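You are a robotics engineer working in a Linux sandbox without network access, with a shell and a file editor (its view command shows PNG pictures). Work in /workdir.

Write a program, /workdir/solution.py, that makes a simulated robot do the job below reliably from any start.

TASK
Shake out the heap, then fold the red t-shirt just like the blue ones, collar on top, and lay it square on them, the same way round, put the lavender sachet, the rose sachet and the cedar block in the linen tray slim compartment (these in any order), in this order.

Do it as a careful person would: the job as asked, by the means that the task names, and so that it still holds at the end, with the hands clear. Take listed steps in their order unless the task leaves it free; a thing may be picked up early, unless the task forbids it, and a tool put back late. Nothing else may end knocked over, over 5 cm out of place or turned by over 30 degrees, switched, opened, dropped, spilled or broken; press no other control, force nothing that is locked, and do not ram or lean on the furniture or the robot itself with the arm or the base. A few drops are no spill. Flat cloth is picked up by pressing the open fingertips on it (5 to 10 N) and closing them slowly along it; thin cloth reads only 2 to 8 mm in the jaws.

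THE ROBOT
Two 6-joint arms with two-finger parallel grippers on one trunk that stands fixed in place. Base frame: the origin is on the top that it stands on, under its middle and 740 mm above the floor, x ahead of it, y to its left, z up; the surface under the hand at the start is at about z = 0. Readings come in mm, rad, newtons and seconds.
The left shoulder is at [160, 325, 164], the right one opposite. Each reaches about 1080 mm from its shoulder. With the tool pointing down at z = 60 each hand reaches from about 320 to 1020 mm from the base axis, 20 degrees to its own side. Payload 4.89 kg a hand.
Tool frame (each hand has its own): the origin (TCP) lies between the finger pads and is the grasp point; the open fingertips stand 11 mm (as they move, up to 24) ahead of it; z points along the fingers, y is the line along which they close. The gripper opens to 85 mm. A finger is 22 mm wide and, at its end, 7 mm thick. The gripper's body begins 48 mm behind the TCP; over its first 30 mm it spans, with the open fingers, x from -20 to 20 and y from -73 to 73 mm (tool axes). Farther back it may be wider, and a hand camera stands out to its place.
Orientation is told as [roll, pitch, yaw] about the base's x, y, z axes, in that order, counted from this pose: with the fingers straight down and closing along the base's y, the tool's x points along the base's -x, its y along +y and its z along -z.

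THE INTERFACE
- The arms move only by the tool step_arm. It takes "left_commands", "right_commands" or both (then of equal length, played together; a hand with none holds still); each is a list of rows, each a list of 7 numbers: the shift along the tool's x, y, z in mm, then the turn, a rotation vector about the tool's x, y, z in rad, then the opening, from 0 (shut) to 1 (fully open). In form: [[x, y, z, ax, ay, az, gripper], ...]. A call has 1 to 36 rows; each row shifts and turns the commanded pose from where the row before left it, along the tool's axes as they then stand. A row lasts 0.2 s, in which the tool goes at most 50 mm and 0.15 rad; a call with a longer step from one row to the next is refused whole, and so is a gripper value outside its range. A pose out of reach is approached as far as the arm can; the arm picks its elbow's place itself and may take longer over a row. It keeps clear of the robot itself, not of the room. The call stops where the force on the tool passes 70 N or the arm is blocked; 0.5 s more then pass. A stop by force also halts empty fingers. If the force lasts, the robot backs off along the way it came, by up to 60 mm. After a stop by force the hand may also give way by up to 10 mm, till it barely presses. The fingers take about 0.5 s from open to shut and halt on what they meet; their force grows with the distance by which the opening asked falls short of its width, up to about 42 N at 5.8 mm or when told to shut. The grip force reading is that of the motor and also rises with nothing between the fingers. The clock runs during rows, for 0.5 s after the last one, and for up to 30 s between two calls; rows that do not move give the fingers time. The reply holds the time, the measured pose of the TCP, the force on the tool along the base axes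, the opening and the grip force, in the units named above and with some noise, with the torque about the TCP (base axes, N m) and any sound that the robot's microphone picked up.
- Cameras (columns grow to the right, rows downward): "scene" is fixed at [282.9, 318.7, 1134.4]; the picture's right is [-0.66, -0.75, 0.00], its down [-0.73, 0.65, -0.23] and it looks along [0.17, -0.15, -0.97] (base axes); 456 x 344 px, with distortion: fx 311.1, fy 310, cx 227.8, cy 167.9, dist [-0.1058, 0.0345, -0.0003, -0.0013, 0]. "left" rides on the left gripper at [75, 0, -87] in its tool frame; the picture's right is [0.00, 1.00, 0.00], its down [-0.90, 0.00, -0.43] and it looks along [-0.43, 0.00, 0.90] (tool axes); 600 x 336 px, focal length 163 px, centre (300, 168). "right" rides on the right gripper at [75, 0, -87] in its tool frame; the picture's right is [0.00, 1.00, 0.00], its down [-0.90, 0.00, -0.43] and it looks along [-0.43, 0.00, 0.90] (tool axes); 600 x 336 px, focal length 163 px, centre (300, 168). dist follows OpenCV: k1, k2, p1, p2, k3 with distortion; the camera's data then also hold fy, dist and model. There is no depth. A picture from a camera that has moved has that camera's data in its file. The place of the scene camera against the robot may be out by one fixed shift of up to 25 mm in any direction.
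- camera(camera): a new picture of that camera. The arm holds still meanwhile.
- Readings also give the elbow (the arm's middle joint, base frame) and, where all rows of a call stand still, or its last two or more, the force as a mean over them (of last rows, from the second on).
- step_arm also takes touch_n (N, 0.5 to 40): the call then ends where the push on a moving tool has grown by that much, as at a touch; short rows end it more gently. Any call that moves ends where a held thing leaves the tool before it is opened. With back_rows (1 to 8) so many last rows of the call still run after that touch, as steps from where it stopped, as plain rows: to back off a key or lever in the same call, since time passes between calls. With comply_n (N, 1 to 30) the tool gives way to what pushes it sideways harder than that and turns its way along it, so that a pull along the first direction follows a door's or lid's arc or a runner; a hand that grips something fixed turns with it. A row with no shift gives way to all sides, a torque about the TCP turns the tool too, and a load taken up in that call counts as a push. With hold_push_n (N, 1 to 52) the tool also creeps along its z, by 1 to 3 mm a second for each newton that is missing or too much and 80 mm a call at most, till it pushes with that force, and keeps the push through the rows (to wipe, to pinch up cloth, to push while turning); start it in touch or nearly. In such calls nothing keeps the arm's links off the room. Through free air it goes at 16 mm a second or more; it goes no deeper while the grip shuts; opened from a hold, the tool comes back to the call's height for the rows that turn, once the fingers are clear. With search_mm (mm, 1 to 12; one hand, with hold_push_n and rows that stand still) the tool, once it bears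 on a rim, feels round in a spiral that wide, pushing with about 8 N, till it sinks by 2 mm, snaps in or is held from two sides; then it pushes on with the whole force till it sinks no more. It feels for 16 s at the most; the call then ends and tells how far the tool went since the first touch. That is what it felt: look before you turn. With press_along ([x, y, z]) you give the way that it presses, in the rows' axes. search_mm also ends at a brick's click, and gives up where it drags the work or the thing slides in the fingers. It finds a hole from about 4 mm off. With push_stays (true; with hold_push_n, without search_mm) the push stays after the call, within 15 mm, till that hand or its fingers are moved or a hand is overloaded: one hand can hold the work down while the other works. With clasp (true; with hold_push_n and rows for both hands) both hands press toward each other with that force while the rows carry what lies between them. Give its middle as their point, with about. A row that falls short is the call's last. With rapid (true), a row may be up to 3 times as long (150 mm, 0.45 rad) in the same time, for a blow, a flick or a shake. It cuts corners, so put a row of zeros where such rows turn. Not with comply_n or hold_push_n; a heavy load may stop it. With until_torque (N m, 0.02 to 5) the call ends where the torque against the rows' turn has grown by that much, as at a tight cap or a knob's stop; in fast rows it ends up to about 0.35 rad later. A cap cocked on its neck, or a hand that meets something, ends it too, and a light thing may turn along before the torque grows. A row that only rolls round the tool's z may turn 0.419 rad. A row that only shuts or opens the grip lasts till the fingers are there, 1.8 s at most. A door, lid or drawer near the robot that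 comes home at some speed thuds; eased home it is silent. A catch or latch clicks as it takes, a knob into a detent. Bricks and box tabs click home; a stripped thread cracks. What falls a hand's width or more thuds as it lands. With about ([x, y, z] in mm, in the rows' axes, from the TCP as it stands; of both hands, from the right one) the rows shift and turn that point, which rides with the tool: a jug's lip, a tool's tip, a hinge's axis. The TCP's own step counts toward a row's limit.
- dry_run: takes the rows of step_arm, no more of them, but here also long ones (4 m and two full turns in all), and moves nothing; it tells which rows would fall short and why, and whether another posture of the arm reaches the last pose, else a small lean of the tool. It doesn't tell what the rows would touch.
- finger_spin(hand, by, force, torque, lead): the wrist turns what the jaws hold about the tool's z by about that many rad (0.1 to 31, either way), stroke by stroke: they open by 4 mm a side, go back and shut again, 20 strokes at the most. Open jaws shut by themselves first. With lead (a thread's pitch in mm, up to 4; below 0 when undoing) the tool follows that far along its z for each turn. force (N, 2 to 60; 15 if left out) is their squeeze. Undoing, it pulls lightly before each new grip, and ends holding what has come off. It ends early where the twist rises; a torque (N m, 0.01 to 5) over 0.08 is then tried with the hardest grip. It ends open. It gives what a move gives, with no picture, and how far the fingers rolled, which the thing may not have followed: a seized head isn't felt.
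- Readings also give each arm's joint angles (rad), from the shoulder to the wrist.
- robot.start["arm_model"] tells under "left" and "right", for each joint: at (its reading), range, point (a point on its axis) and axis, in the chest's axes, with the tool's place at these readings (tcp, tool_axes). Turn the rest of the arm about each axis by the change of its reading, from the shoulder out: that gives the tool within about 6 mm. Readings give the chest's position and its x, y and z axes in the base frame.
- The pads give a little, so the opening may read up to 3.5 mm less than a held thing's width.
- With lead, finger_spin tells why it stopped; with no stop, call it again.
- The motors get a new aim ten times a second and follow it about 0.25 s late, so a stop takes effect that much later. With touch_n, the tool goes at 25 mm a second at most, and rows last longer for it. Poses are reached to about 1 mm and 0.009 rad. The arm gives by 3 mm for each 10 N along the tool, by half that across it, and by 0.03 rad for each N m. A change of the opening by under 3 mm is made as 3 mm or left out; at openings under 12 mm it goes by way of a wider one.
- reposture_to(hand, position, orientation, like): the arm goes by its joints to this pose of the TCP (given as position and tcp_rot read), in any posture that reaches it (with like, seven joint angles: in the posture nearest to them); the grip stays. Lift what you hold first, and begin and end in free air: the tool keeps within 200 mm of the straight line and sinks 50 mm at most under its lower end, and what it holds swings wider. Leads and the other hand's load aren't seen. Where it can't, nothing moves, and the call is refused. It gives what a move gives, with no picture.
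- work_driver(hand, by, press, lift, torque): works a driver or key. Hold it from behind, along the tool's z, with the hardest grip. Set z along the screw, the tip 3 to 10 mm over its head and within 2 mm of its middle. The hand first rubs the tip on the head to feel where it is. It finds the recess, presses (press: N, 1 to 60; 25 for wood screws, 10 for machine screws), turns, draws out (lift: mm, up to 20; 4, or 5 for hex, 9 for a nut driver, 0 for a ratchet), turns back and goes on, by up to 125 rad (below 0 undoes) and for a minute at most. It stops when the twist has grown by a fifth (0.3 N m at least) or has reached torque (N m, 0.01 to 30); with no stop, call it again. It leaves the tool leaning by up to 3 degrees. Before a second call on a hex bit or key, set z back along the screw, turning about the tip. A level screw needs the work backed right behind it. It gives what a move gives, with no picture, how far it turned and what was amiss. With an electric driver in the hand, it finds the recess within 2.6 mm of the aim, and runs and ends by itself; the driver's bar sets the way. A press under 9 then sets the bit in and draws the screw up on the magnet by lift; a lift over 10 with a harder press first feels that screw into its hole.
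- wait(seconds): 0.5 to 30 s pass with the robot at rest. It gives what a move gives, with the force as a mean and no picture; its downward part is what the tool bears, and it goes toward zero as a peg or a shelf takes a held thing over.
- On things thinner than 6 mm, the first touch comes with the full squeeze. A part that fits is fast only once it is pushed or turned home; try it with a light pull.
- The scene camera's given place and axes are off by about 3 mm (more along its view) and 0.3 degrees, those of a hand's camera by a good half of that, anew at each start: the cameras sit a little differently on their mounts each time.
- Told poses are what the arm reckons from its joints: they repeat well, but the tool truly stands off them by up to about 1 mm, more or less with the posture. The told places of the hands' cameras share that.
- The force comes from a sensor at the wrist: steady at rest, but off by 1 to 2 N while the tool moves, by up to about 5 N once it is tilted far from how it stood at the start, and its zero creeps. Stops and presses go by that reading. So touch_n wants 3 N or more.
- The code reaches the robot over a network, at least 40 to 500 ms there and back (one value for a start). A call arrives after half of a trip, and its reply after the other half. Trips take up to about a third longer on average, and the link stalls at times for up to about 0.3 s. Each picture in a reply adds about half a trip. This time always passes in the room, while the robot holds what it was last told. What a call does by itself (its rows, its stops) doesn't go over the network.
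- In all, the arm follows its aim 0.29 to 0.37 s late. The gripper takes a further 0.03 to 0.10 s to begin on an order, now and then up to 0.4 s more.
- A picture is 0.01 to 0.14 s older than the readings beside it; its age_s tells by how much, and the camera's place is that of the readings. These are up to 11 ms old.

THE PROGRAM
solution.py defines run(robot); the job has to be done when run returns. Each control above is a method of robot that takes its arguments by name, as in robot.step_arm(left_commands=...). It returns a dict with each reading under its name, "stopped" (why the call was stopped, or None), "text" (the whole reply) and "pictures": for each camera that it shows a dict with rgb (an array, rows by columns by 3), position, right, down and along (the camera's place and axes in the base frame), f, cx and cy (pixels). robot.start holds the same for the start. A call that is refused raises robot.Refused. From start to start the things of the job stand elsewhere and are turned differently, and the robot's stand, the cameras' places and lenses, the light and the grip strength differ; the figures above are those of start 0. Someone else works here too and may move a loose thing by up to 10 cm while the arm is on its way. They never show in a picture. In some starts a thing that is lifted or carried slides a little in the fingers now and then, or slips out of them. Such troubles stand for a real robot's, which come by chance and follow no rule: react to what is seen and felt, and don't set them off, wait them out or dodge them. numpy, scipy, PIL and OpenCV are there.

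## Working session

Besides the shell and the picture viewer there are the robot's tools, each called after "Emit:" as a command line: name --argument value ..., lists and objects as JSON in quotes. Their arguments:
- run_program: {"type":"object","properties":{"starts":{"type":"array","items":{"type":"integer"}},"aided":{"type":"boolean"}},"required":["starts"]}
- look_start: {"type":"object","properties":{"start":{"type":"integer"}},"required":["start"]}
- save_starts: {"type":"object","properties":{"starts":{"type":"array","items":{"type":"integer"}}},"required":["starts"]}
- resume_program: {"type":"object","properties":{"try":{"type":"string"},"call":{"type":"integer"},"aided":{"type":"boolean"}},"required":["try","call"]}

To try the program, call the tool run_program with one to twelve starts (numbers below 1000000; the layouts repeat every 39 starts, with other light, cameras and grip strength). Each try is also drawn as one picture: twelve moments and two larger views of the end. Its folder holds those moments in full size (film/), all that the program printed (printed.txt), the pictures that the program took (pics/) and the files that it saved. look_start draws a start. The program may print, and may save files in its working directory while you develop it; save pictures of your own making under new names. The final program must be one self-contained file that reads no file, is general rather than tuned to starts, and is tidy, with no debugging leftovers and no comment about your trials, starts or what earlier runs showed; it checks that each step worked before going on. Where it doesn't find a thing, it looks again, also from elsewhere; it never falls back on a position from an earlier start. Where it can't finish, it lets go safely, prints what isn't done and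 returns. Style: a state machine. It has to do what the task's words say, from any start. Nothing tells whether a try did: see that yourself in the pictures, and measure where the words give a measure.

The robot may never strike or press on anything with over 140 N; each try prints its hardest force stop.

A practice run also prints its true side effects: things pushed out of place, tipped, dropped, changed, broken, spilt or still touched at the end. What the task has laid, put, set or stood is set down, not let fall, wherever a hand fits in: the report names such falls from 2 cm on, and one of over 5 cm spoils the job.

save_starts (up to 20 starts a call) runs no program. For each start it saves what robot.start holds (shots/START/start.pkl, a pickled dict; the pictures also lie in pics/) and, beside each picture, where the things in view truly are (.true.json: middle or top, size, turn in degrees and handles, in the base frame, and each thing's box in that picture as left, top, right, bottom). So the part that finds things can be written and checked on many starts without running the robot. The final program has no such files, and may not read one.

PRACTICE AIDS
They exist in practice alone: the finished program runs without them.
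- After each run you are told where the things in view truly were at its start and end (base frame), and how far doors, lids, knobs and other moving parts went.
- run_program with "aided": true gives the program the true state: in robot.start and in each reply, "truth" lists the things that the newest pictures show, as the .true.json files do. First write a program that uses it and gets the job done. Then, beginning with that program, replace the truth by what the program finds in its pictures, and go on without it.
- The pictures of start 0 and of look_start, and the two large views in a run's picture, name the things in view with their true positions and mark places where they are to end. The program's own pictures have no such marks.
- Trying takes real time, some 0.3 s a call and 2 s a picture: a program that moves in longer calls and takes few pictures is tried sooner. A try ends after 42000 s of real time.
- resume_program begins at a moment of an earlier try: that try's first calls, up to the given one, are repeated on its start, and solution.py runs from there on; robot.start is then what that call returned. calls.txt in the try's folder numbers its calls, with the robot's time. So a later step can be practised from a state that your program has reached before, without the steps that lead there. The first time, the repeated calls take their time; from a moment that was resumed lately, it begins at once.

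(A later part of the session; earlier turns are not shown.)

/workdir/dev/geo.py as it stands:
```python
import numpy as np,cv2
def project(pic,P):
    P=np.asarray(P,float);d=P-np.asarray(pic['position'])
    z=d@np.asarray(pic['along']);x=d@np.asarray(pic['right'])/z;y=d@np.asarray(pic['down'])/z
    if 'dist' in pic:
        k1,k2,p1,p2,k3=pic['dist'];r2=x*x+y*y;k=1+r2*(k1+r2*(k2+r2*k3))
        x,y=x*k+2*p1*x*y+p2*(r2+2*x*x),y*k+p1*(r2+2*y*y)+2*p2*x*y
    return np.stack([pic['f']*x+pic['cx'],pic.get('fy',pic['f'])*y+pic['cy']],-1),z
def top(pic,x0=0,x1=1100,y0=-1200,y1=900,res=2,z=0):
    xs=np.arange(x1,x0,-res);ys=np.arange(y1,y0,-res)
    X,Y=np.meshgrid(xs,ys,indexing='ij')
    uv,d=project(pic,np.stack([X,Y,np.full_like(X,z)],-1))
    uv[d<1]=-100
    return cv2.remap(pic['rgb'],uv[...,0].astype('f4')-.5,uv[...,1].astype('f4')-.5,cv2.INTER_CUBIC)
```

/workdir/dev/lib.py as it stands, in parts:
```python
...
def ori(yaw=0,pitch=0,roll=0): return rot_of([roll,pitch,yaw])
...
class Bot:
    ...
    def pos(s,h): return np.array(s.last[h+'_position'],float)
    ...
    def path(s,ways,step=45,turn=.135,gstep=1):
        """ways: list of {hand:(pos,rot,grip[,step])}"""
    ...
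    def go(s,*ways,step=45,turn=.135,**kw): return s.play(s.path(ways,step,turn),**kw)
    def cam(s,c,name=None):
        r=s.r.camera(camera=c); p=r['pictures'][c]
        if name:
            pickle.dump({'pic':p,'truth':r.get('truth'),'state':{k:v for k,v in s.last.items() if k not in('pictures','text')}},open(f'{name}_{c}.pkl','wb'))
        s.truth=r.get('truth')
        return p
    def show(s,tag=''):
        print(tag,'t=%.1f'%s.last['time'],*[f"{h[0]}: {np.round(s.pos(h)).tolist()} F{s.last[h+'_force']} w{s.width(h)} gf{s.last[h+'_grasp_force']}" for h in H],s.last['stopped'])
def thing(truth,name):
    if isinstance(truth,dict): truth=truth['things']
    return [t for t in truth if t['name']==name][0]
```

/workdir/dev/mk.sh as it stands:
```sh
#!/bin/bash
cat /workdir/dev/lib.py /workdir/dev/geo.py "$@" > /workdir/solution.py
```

```bash
cd /workdir/runs/004_start0; ls -R . | head -80; cut -c1-700 printed.txt; cat calls.txt | cut -c1-300
```

```text
.:
a_left.pkl
a_right.pkl
b_left.pkl
b_right.pkl
calls.txt
film
film.png
pics
printed.txt
solution.py

./film:
00_0s.png
01_0s.png
02_5s.png
03_5s.png
04_5s.png
05_12s.png
06_12s.png
07_18s.png
08_18s.png
09_18s.png
10_20s.png
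11_20s.png

./pics:
000_left.json
000_left.png
000_right.json
000_right.png
000_scene.json
000_scene.png
002_left.json
002_left.png
003_right.json
003_right.png
006_left.json
006_left.png
007_right.json
007_right.png
/workdir/runs/004_start0 ['stopped', 'text', 'time', 'left_position', 'left_tcp_rot', 'left_force', 'left_ft_torque', 'left_grip_width', 'left_grasp_force', 'left_joint angles', 'left_elbow', 'right_position', 'right_tcp_rot', 'right_force', 'right_ft_torque', 'right_grip_width', 'right_grasp_force', 'right_joint angles', 'right_elbow', 'chest position', 'chest axes', 'truth', 'pictures', 'arm_model'] ['Refused', '__class__', '__copy__', '__deepcopy__', '__delattr__', '__dict__', '__dir__', '__doc__', '__eq__', '__firstlineno__', '__format__', '__ge__', '__getattr__', '__getattribute__', '__getstate__', '__gt__', '__hash__', '__init__', '__init_subclass__', '__le__', '__lt__', '__module__', 
[{'name': 'red t-shirt', 'centre': [312.0, -18.0, 32.0], 'corners': [[204.0, -4.0, 2.0], [408.0, -93.0, 3.0], [423.0, -37.0, 4.0], [232.0, 82.0, 8.0]], 'top_z': 111.0, 'own_corners': [[386.0, 9.0, 1.0], [319.0, -19.0, 1.0], [236.0, 63.0, 1.0], [387.0, -76.0, 1.0]], 'lies_open': 0.21, 'neck': [225.0, -20.0, 5.0]}, {'name': 'lavender sachet', 'centre': [741.0, 318.0, 10.0], 'size': [54.0, 44.0, 19.0], 'yaw': 99.0, 'tilt': 0, 'foot_top_z': [0.0, 19.0]}, {'name': 'linen tray slim compartment', 'top': [608.0, 394.0, 6.0], 'size': [240.0, 66.0], 'yaw': 105.0}, {'name': 'rose sachet', 'centre': [759.0, 418.0, 10.0], 'size': [54.0, 44.0, 19.0], 'yaw': 63.0, 'tilt': 0, 'foot_top_z': [0.0, 19.0]}, {'n
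time: 2.6
left_position: [477.3, 341.8, 130.2]
left_tcp_rot: [0.006, 0.438, 0.0]
left_force: [-1.1, 0.7, -0.4]
left_ft_torque: [-0.13, -0.11, 0.08]
left_grip_width: 85.2
left_grasp_force: 0.1
left_joint angles: [-0.106, 0.178, 0.0, 1.901, 1.644, 1.621, -0.096]
left_elbow: [136.1, 421.0, 582.2]
right_position: [352.1, -17.9, 160.4]
right_tcp_rot: [-0.003, 0.44, 0.0]
right_force: [0.3, 0.8, 0.1]
right_ft_torque: [-0.1, 0.05, 0.01]
right_grip_width: 85.2
right_grasp_force: 0.0
right_joint angles: [0.555, 0.232, 0.0, 1.761, 1.613, 1.347, 0.511]
right_elbow: [139.9, -362.0, 577.9]
left joints allow a turn about the tool's z of: [2.967, -3.142]
right joints allow a turn about the tool's z of: [2.443, -3.491]
chest position: [-0.1, -0.1, 163.9]
chest axes: [[1.0, -0.0001, 0.0], [0.0001, 1.0, 0.0], [0.0, 0.0, 1.0]] dict_keys([]) dict_keys(['stopped', 'text', 'time', 'left_position', 'left_tcp_rot', 'left_force', 'left_ft_torque', 'left_grip_width', 'left_grasp_force', 'left_joint angles', 'left_elbow', 'right_position', 'right_tcp_rot', 'right_force', 'right_ft_torque', 'right_grip_width', 'right_grasp_force', 'right_joint angles', 'right_elbow', "left joints allow a turn about the tool's z of", "right joints allow a turn about the tool's z of", 'chest position', 'chest axes', 'truth', 'pictures']) 9.462037324905396
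 t=2.6 l: [477.0, 342.0, 130.0] F[-1.1, 0.7, -0.4] w85.2 gf0.1 r: [352.0, -18.0, 160.0] F[0.3, 0.8, 0.1] w85.2 gf0.0 None
14.1622896194458
 t=5.4 l: [437.0, 342.0, 90.0] F[-0.4, -0.1, 0.1] w85.2 gf0.1 r: [351.0, -218.0, 159.0] F[0.4, 0.3, -0.8] w85.2 gf0.0 None
 t=8.2 l: [437.0, 342.0, 90.0] F[-0.3, 0.1, 0.0] w85.2 gf0.1 r: [501.0, -301.0, 30.0] F[0.8, 0.7, 0.6] w85.2 gf0.1 None
STOP stopped in row 1 (right hand): the force on the tool changed by as much as was asked; the commanded pose now lies on the row's line, as far along as the tool got
 t=10.3 l: [437.0, 342.0, 90.0] F[-0.2, -0.2, 0.3] w85.2 gf0.1 r: [501.0, -300.0, 11.0] F[0.1, -0.4, 1.7] w85.2 gf0.0 stopped in row 1 (right hand): the force on the tool changed by as much as was asked; the commanded pose now lies on the row's line, as far along as the tool got
time: 10.3
left_position: [437.1, 341.7, 89.9]
left_tcp_rot: [-0.011, 0.003, 0.0]
left_force: [-0.2, -0.2, 0.3]
left_ft_torque: [0.03, -0.03, 0.0]
left_grip_width: 85.2
left_grasp_force: 0.1
left_joint angles: [-0.157, -0.086, 0.0, 2.365, 2.274, 1.56, -0.157]
left_elbow: [25.1, 407.0, 587.0]
right_position: [500.9, -300.3, 10.8]
right_tcp_rot: [-0.001, 0.0, 0.0]
right_force: [0.1, -0.4, 1.7]
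right_ft_torque: [0.0, 0.07, 0.02]
right_grip_width: 85.2
right_grasp_force: 0.0
right_joint angles: [-0.031, 0.267, 0.0, 2.264, 2.532, 1.573, -0.031]
right_elbow: [172.0, -417.2, 574.1]
right joints allow a turn about the tool's z of: [2.967, -2.967]
chest position: [-0.1, -0.1, 163.9]
chest axes: [[1.0, 0.0, 0.0], [0.0, 1.0, 0.0], [0.0, 0.0, 1.0]]
stopped in row 1 (right hand): the force on the tool changed by as much as was asked; the commanded pose now lies on the row's line, as far along as the tool got
 t=12.1 l: [437.0, 342.0, 90.0] F[-0.2, 0.3, 0.3] w85.2 gf0.0 r: [499.0, -300.0, 40.0] F[0.3, 0.1, 0.3] w0.0 gf33.9 None
STOP stopped in row 1 (right hand): the force on the tool changed by as much as was asked; the commanded pose now lies on the row's line, as far along as the tool got
 t=14.1 l: [437.0, 342.0, 90.0] F[-0.2, 0.1, 0.0] w85.2 gf0.1 r: [500.0, -300.0, 24.0] F[0.2, 0.1, 1.2] w0.0 gf33.7 stopped in row 1 (right hand): the force on the tool changed by as much as was asked; the commanded pose now lies on the row's line, as far along as the tool got
 t=15.9 l: [437.0, 342.0, 90.0] F[-0.1, -0.1, 0.2] w85.2 gf0.0 r: [500.0, -300.0, 40.0] F[0.3, 0.6, 0.4] w34.1 gf0.0 None
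STOP stopped in row 1 (right hand): the force on the tool changed by as much as was asked; the commanded pose now lies on the row's line, as far along as the tool got
 t=17.8 l: [437.0, 342.0, 90.0] F[-0.2, 0.1, 0.3] w85.2 gf0.1 r: [500.0, -300.0, 23.0] F[0.5, 0.4, 1.2] w34.1 gf0.1 stopped in row 1 (right hand): the force on the tool changed by as much as was asked; the commanded pose now lies on the row's line, as far along as the tool got
 t=19.1 l: [437.0, 342.0, 90.0] F[-0.1, -0.2, 0.1] w85.2 gf0.0 r: [500.0, -300.0, 100.0] F[0.0, -0.1, -0.3] w34.1 gf0.1 None
{'stopped': None, 'text': 'right hand would fall short: row 1 (row 1: joint 3 at its end (1 is at the shoulder); short by 32.0 mm and 0.0 rad; no clear posture reaches the last pose from here; it does with the tool turned by [0.367, -0.367, 0.0] rad about the base axes)', 'right hand would fall short': 'row 1 (row 1: joint 3 at its end (1 is at the shoulder); short by 32.0 mm and 0.0 rad; no clear posture reaches the last pose from here; it does with the tool turned by [0.367, -0.367, 0.0] rad about the base axes)', 'truth': [{'name': 'red t-shirt', 'centre': [312.0, -18.0, 32.0], 'corners': [[204.0, -4.0, 2.0], [408.0, -93.0, 3.0], [423.0, -37.0, 4.0], [232.0, 82.0, 8.0]], 'top_z': 111.0, '
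87.4781801700592
1 2.6 s step_arm
2 2.9 s camera
3 3.3 s camera
4 5.4 s step_arm
5 5.7 s camera
6 6.1 s camera
7 8.2 s step_arm
8 10.3 s step_arm
9 12.1 s step_arm
10 14.1 s step_arm
11 15.9 s step_arm
12 17.8 s step_arm
13 19.1 s step_arm
14 19.4 s dry_run
```

View /workdir/runs/004_start0/film.png

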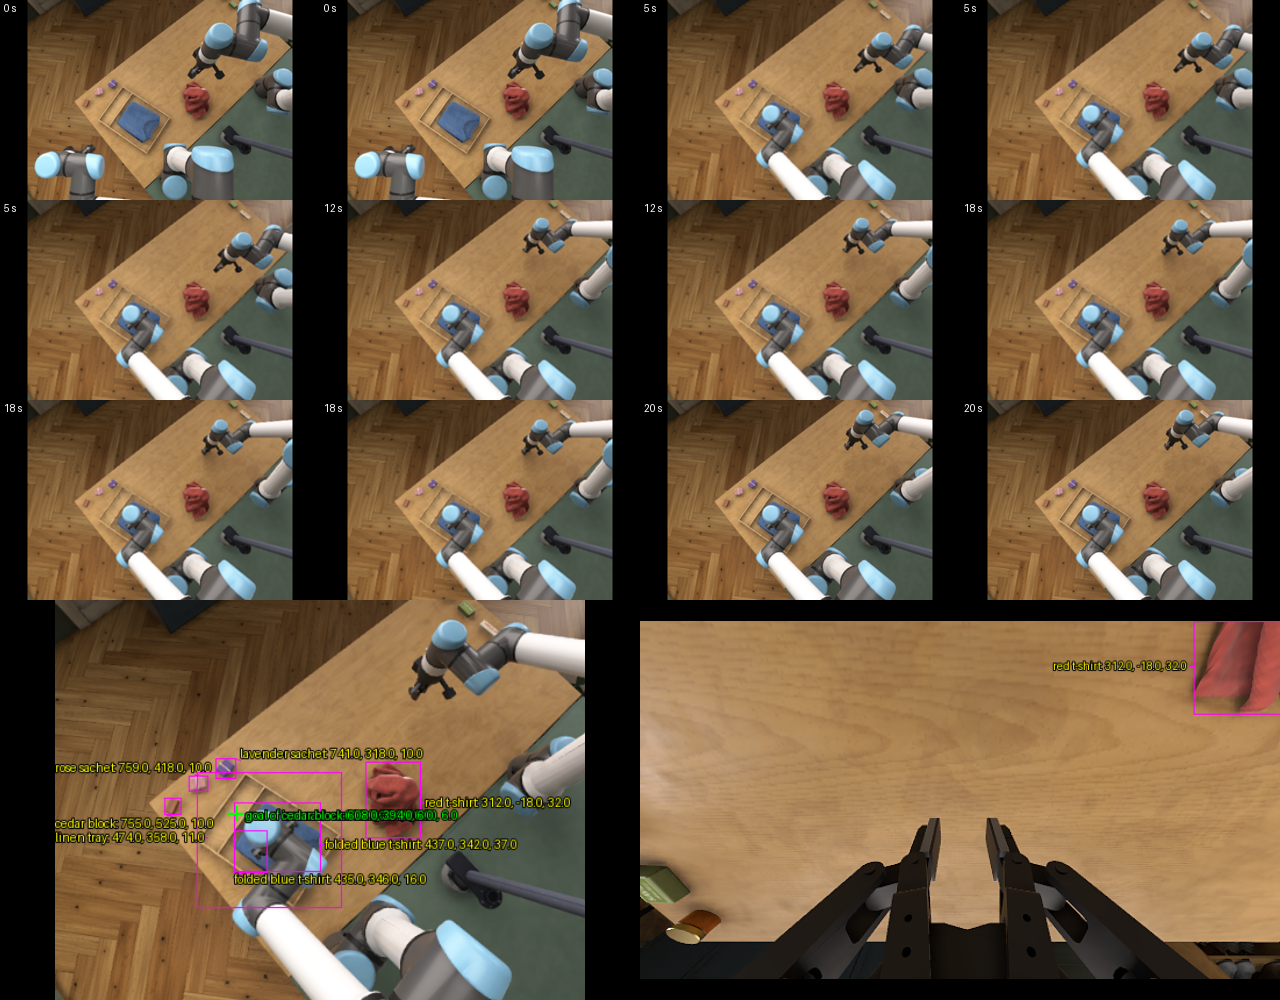

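```bash
cd /workdir; cat > dev/sheet.py <<'E'
import sys,glob,cv2,numpy as np,os
# usage: sheet.py cols scale files...
cols=int(sys.argv[1]);sc=float(sys.argv[2]);fs=sys.argv[3:]
ims=[]
for f in fs:
    im=cv2.imread(f);im=cv2.resize(im,None,fx=sc,fy=sc,interpolation=cv2.INTER_CUBIC if sc>1 else cv2.INTER_AREA)
    cv2.putText(im,os.path.basename(f)[:-4],(3,14),0,.5,(0,0,0),3);cv2.putText(im,os.path.basename(f)[:-4],(3,14),0,.5,(255,255,255),1);ims.append(im)
h=max(i.shape[0] for i in ims);w=max(i.shape[1] for i in ims)
out=np.zeros((h*((len(ims)+cols-1)//cols),w*cols,3),'u1')
for k,i in enumerate(ims): out[k//cols*h:k//cols*h+i.shape[0],k%cols*w:k%cols*w+i.shape[1]]=i
cv2.imwrite('/workdir/dev/v.png',out)
E
python3 dev/sheet.py 2 1.5 runs/004_start0/pics/00[2367]*.png
```

```text
(no output)
```

View /workdir/dev/v.png

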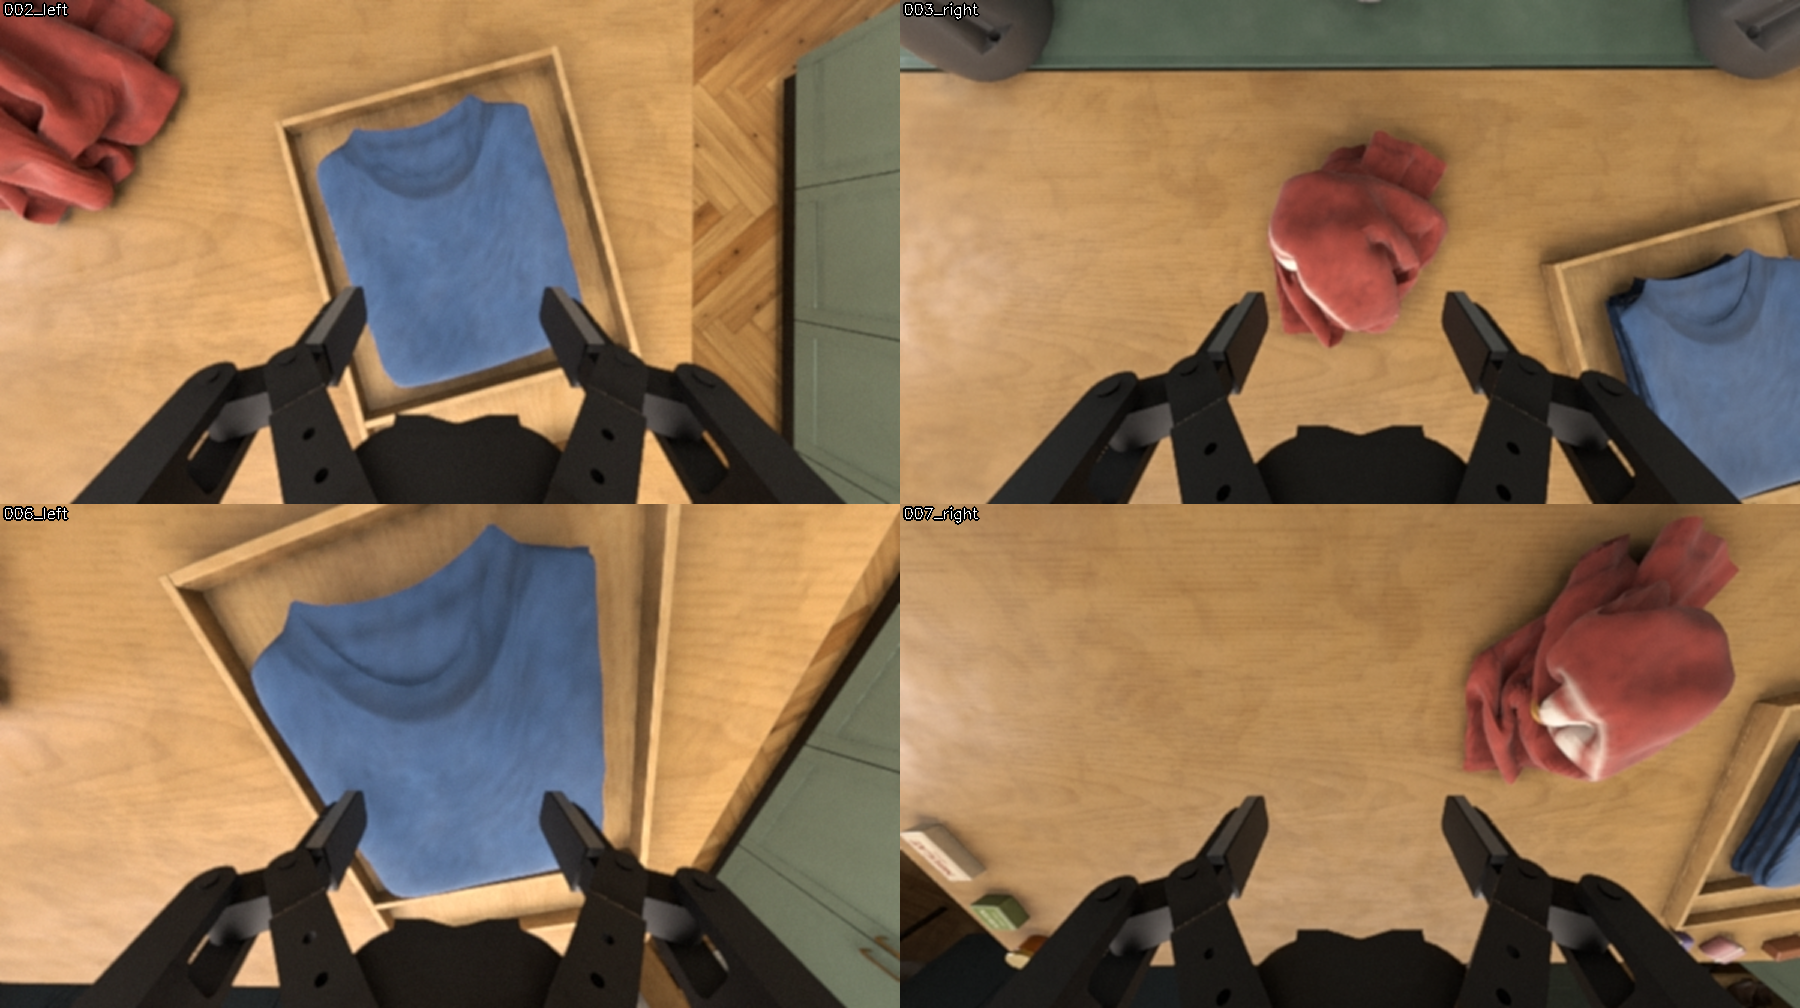

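```bash
cd /workdir; cat >> dev/lib.py <<'E'
def red(b):
    t=thing(b.last['truth'],'red t-shirt'); print('   RED',t['centre'],t['own_corners'],'neck',t['neck'],t['lies_open'],t['top_z'], 'real %.0f'%(time.time()-T0)); return t
T0=time.time()
E
cat > dev/e2.py <<'E'
def run(robot):
    b=Bot(robot); T=robot.start['truth']
    c=np.array(thing(T,'red t-shirt')['centre'])*[1,1,0]
    b.go({'right':(c+[0,0,150],ori(0),.7),'left':([450,420,300],)},{'right':(c+[0,0,70],)}); b.show(); red(b)
    b.go({'right':(None,None,0),'n':5}); b.show(); red(b)
    b.go({'right':(c+[0,0,300],)},{'right':([500,-150,560],),'left':([500,200,250],ori(-np.pi/2,-0.9))},{'n':5}); b.show(); red(b)
    b.cam('left','a'); b.cam('scene','a')
    b.go({'right':(None,ori(np.pi/2))},{'n':3}); b.show(); red(b)
    b.cam('left','b')
    b.go({'right':(None,ori(0))},{'n':3}); b.show(); red(b)
    p=b.pos('right')
    b.go({'right':(p+[0,0,-80],)},{'right':(p+[0,0,30],)},{'right':(p+[0,0,-80],)},{'right':(p+[0,0,30],)},{'right':(p,)},{'n':5},step=140,rapid=True); b.show(); red(b)
    b.cam('left','c');b.cam('right','c')
E
dev/mk.sh dev/e2.py
```

```text
(no output)
```

Emit:
run_program --starts '[0,1]' --aided true

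```text
start 0: the program ran to its end; ended at 34 s after 11 calls; force stops 0; side effects: boat tee is still touched; picture: runs/005_start0/film.png
truly, at the start (base frame, mm): red t-shirt middle [312.0, -18.0, 32.0], its own corners (two of the hem, then the upper outer ends) [[386.0, 9.0, 1.0], [319.0, -19.0, 1.0], [236.0, 63.0, 1.0], [387.0, -76.0, 1.0]], the middle of its top edge [225.0, -20.0, 5.0], 21% lying open; lavender sachet middle [741.0, 318.0, 10.0], turned 99.0 degrees; linen tray slim compartment top [608.0, 394.0, 6.0], turned 105.0 degrees; rose sachet middle [759.0, 418.0, 10.0], turned 63.0 degrees; cedar block middle [755.0, 525.0, 10.0], turned 117.0 degrees; folded blue t-shirt middle [437.0, 342.0, 37.0], turned 106.0 degrees; folded blue t-shirt middle [435.0, 346.0, 16.0], turned 104.0 degrees; linen tray middle [474.0, 358.0, 11.0], turned 105.0 degrees
truly, at the end (base frame, mm): red t-shirt middle [501.0, -146.0, 460.0], its own corners (two of the hem, then the upper outer ends) [[526.0, -118.0, 383.0], [519.0, -157.0, 437.0], [430.0, -117.0, 392.0], [551.0, -99.0, 301.0]], the middle of its top edge [428.0, -181.0, 390.0], 12% lying open; lavender sachet middle [741.0, 318.0, 10.0], turned 99.0 degrees; linen tray slim compartment top [608.0, 394.0, 6.0], turned 105.0 degrees; rose sachet middle [759.0, 418.0, 10.0], turned 63.0 degrees; cedar block middle [755.0, 525.0, 10.0], turned 117.0 degrees; folded blue t-shirt middle [437.0, 342.0, 37.0], turned 106.0 degrees; folded blue t-shirt middle [435.0, 346.0, 16.0], turned 104.0 degrees; linen tray middle [474.0, 358.0, 11.0], turned 105.0 degrees
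 t=2.4 l: [450.0, 420.0, 300.0] F[0.3, 0.3, 0.1] w85.2 gf0.1 r: [312.0, -18.0, 71.0] F[0.4, 0.7, 0.4] w60.1 gf0.1 None
   RED [313.0, -19.0, 26.0] [[387.0, 9.0, 1.0], [319.0, -19.0, 1.0], [236.0, 63.0, 1.0], [387.0, -76.0, 1.0]] neck [225.0, -20.0, 5.0] 0.21 77.0 real 33
 t=14.8 l: [450.0, 420.0, 300.0] F[0.5, 0.2, 0.2] w85.2 gf0.1 r: [312.0, -18.0, 71.0] F[0.2, 0.9, 0.6] w8.5 gf30.7 None
   RED [313.0, -20.0, 26.0] [[387.0, 9.0, 1.0], [319.0, -19.0, 1.0], [237.0, 63.0, 1.0], [387.0, -76.0, 1.0]] neck [225.0, -20.0, 5.0] 0.2 83.0 real 708
 t=20.7 l: [501.0, 200.0, 250.0] F[-1.3, 0.2, 0.7] w85.2 gf0.0 r: [499.0, -150.0, 559.0] F[0.3, 0.5, -0.9] w8.5 gf30.7 None
   RED [502.0, -146.0, 463.0] [[529.0, -117.0, 386.0], [518.0, -157.0, 439.0], [427.0, -119.0, 398.0], [558.0, -102.0, 304.0]] neck [424.0, -181.0, 399.0] 0.13 570.0 real 971
 t=25.6 l: [501.0, 200.0, 250.0] F[-1.0, 0.3, 0.5] w85.2 gf0.2 r: [500.0, -149.0, 560.0] F[0.4, 0.0, -1.0] w8.1 gf27.6 None
   RED [497.0, -147.0, 462.0] [[469.0, -120.0, 385.0], [509.0, -130.0, 438.0], [467.0, -221.0, 397.0], [455.0, -91.0, 303.0]] neck [527.0, -224.0, 394.0] 0.12 571.0 real 1131
 t=29.9 l: [501.0, 200.0, 250.0] F[-1.2, 0.1, 0.6] w85.2 gf0.1 r: [500.0, -149.0, 559.0] F[0.6, 0.2, -0.7] w7.5 gf26.3 None
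   RED [501.0, -146.0, 460.0] [[525.0, -116.0, 384.0], [518.0, -156.0, 438.0], [429.0, -118.0, 393.0], [552.0, -98.0, 302.0]] neck [428.0, -184.0, 391.0] 0.12 570.0 real 1315
 t=33.1 l: [501.0, 200.0, 250.0] F[-0.8, 0.6, 0.9] w85.2 gf0.1 r: [499.0, -149.0, 559.0] F[1.1, 0.5, -0.8] w7.5 gf26.9 None
   RED [501.0, -146.0, 460.0] [[526.0, -117.0, 383.0], [519.0, -157.0, 437.0], [430.0, -117.0, 392.0], [550.0, -97.0, 301.0]] neck [429.0, -181.0, 389.0] 0.12 570.0 real 1449

start 1: the program ran to its end; ended at 31 s after 11 calls; force stops 0; side effects: boat tee is still touched; picture: runs/005_start1/film.png
truly, at the start (base frame, mm): red t-shirt middle [334.0, -100.0, 32.0], its own corners (two of the hem, then the upper outer ends) [[405.0, -65.0, 1.0], [341.0, -100.0, 1.0], [250.0, -28.0, 1.0], [414.0, -150.0, 1.0]], the middle of its top edge [248.0, -111.0, 5.0], 21% lying open; lavender sachet middle [786.0, 246.0, 10.0], turned -98.0 degrees; linen tray slim compartment top [666.0, 309.0, 6.0], turned 88.0 degrees; rose sachet middle [767.0, 324.0, 10.0], turned 76.0 degrees; cedar block middle [762.0, 428.0, 10.0], turned 171.0 degrees; folded blue t-shirt middle [487.0, 310.0, 37.0], turned 89.0 degrees; folded blue t-shirt middle [489.0, 320.0, 16.0], turned 87.0 degrees; linen tray middle [527.0, 314.0, 11.0], turned 88.0 degrees
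truly, at the end (base frame, mm): red t-shirt middle [499.0, -146.0, 460.0], its own corners (two of the hem, then the upper outer ends) [[524.0, -115.0, 382.0], [516.0, -154.0, 435.0], [423.0, -124.0, 391.0], [545.0, -97.0, 306.0]], the middle of its top edge [434.0, -185.0, 388.0], 12% lying open; lavender sachet middle [786.0, 246.0, 10.0], turned -98.0 degrees; linen tray slim compartment top [666.0, 309.0, 6.0], turned 88.0 degrees; rose sachet middle [767.0, 324.0, 10.0], turned 76.0 degrees; cedar block middle [762.0, 428.0, 10.0], turned 171.0 degrees; folded blue t-shirt middle [487.0, 310.0, 37.0], turned 89.0 degrees; folded blue t-shirt middle [489.0, 320.0, 16.0], turned 87.0 degrees; linen tray middle [527.0, 314.0, 11.0], turned 88.0 degrees
 t=2.7 l: [450.0, 421.0, 300.0] F[0.2, 0.8, 0.5] w85.2 gf0.1 r: [334.0, -100.0, 70.0] F[-0.4, -0.9, 0.4] w59.6 gf0.1 None
   RED [335.0, -101.0, 26.0] [[405.0, -65.0, 1.0], [341.0, -100.0, 1.0], [250.0, -28.0, 1.0], [414.0, -150.0, 1.0]] neck [248.0, -111.0, 5.0] 0.21 77.0 real 35
 t=11.3 l: [450.0, 421.0, 300.0] F[0.7, 0.7, 0.4] w85.2 gf0.0 r: [334.0, -100.0, 70.0] F[-0.1, -0.7, 0.4] w8.8 gf26.9 None
   RED [335.0, -101.0, 26.0] [[405.0, -65.0, 1.0], [341.0, -100.0, 1.0], [250.0, -27.0, 1.0], [414.0, -150.0, 1.0]] neck [247.0, -111.0, 5.0] 0.2 84.0 real 574
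 t=17.3 l: [500.0, 200.0, 250.0] F[0.2, 1.9, 1.4] w85.2 gf0.1 r: [501.0, -151.0, 558.0] F[-0.8, -1.1, -1.2] w8.4 gf27.0 None
   RED [502.0, -146.0, 464.0] [[532.0, -114.0, 387.0], [519.0, -155.0, 437.0], [423.0, -122.0, 398.0], [558.0, -102.0, 310.0]] neck [431.0, -181.0, 396.0] 0.12 569.0 real 794
 t=22.4 l: [500.0, 200.0, 250.0] F[0.2, 2.0, 1.4] w85.2 gf0.0 r: [501.0, -151.0, 558.0] F[-0.2, -0.9, -0.8] w8.0 gf25.3 None
   RED [496.0, -150.0, 462.0] [[463.0, -121.0, 386.0], [504.0, -133.0, 436.0], [470.0, -228.0, 395.0], [450.0, -96.0, 309.0]] neck [530.0, -219.0, 391.0] 0.12 569.0 real 998
 t=26.9 l: [500.0, 200.0, 250.0] F[0.2, 2.2, 1.4] w85.2 gf0.1 r: [501.0, -150.0, 558.0] F[-0.2, -0.6, -0.9] w7.2 gf23.5 None
   RED [499.0, -146.0, 461.0] [[524.0, -114.0, 384.0], [515.0, -154.0, 435.0], [422.0, -125.0, 392.0], [549.0, -97.0, 307.0]] neck [433.0, -188.0, 390.0] 0.12 569.0 real 1143
 t=30.1 l: [500.0, 200.0, 249.0] F[0.6, 1.8, 1.3] w85.2 gf0.0 r: [501.0, -150.0, 558.0] F[-0.5, -1.0, -1.0] w7.2 gf23.1 None
   RED [499.0, -147.0, 460.0] [[524.0, -116.0, 382.0], [516.0, -155.0, 435.0], [423.0, -124.0, 391.0], [548.0, -97.0, 306.0]] neck [434.0, -185.0, 388.0] 0.12 569.0 real 1277
```

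```bash
cd /workdir; ls runs; cat runs/*5_start0/printed.txt; cat runs/*6_start1/printed.txt
```

```text
002_start1
004_start0
005_start0
005_start1
 t=2.4 l: [450.0, 420.0, 300.0] F[0.3, 0.3, 0.1] w85.2 gf0.1 r: [312.0, -18.0, 71.0] F[0.4, 0.7, 0.4] w60.1 gf0.1 None
   RED [313.0, -19.0, 26.0] [[387.0, 9.0, 1.0], [319.0, -19.0, 1.0], [236.0, 63.0, 1.0], [387.0, -76.0, 1.0]] neck [225.0, -20.0, 5.0] 0.21 77.0 real 33
 t=14.8 l: [450.0, 420.0, 300.0] F[0.5, 0.2, 0.2] w85.2 gf0.1 r: [312.0, -18.0, 71.0] F[0.2, 0.9, 0.6] w8.5 gf30.7 None
   RED [313.0, -20.0, 26.0] [[387.0, 9.0, 1.0], [319.0, -19.0, 1.0], [237.0, 63.0, 1.0], [387.0, -76.0, 1.0]] neck [225.0, -20.0, 5.0] 0.2 83.0 real 708
 t=20.7 l: [501.0, 200.0, 250.0] F[-1.3, 0.2, 0.7] w85.2 gf0.0 r: [499.0, -150.0, 559.0] F[0.3, 0.5, -0.9] w8.5 gf30.7 None
   RED [502.0, -146.0, 463.0] [[529.0, -117.0, 386.0], [518.0, -157.0, 439.0], [427.0, -119.0, 398.0], [558.0, -102.0, 304.0]] neck [424.0, -181.0, 399.0] 0.13 570.0 real 971
 t=25.6 l: [501.0, 200.0, 250.0] F[-1.0, 0.3, 0.5] w85.2 gf0.2 r: [500.0, -149.0, 560.0] F[0.4, 0.0, -1.0] w8.1 gf27.6 None
   RED [497.0, -147.0, 462.0] [[469.0, -120.0, 385.0], [509.0, -130.0, 438.0], [467.0, -221.0, 397.0], [455.0, -91.0, 303.0]] neck [527.0, -224.0, 394.0] 0.12 571.0 real 1131
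 t=29.9 l: [501.0, 200.0, 250.0] F[-1.2, 0.1, 0.6] w85.2 gf0.1 r: [500.0, -149.0, 559.0] F[0.6, 0.2, -0.7] w7.5 gf26.3 None
   RED [501.0, -146.0, 460.0] [[525.0, -116.0, 384.0], [518.0, -156.0, 438.0], [429.0, -118.0, 393.0], [552.0, -98.0, 302.0]] neck [428.0, -184.0, 391.0] 0.12 570.0 real 1315
 t=33.1 l: [501.0, 200.0, 250.0] F[-0.8, 0.6, 0.9] w85.2 gf0.1 r: [499.0, -149.0, 559.0] F[1.1, 0.5, -0.8] w7.5 gf26.9 None
   RED [501.0, -146.0, 460.0] [[526.0, -117.0, 383.0], [519.0, -157.0, 437.0], [430.0, -117.0, 392.0], [550.0, -97.0, 301.0]] neck [429.0, -181.0, 389.0] 0.12 570.0 real 1449cat: 'runs/*6_start1/printed.txt': No such file or directory
```

```bash
cd /workdir; cat runs/005_start0/calls.txt; ls runs/005_start0/pics; python3 dev/sheet.py 2 1.5 runs/005_start0/pics/00[1-9]*.png runs/005_start0/pics/01*.png
```

```text
1 2.4 s step_arm
2 14.8 s step_arm
3 20.7 s step_arm
4 21.0 s camera
5 21.5 s camera
6 25.6 s step_arm
7 25.9 s camera
8 29.9 s step_arm
9 33.1 s step_arm
10 33.4 s camera
11 33.9 s camera
000_left.json
000_left.png
000_right.json
000_right.png
000_scene.json
000_scene.png
006_left.json
006_left.png
007_scene.json
007_scene.png
009_left.json
009_left.png
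013_left.json
013_left.png
014_right.json
014_right.png
```

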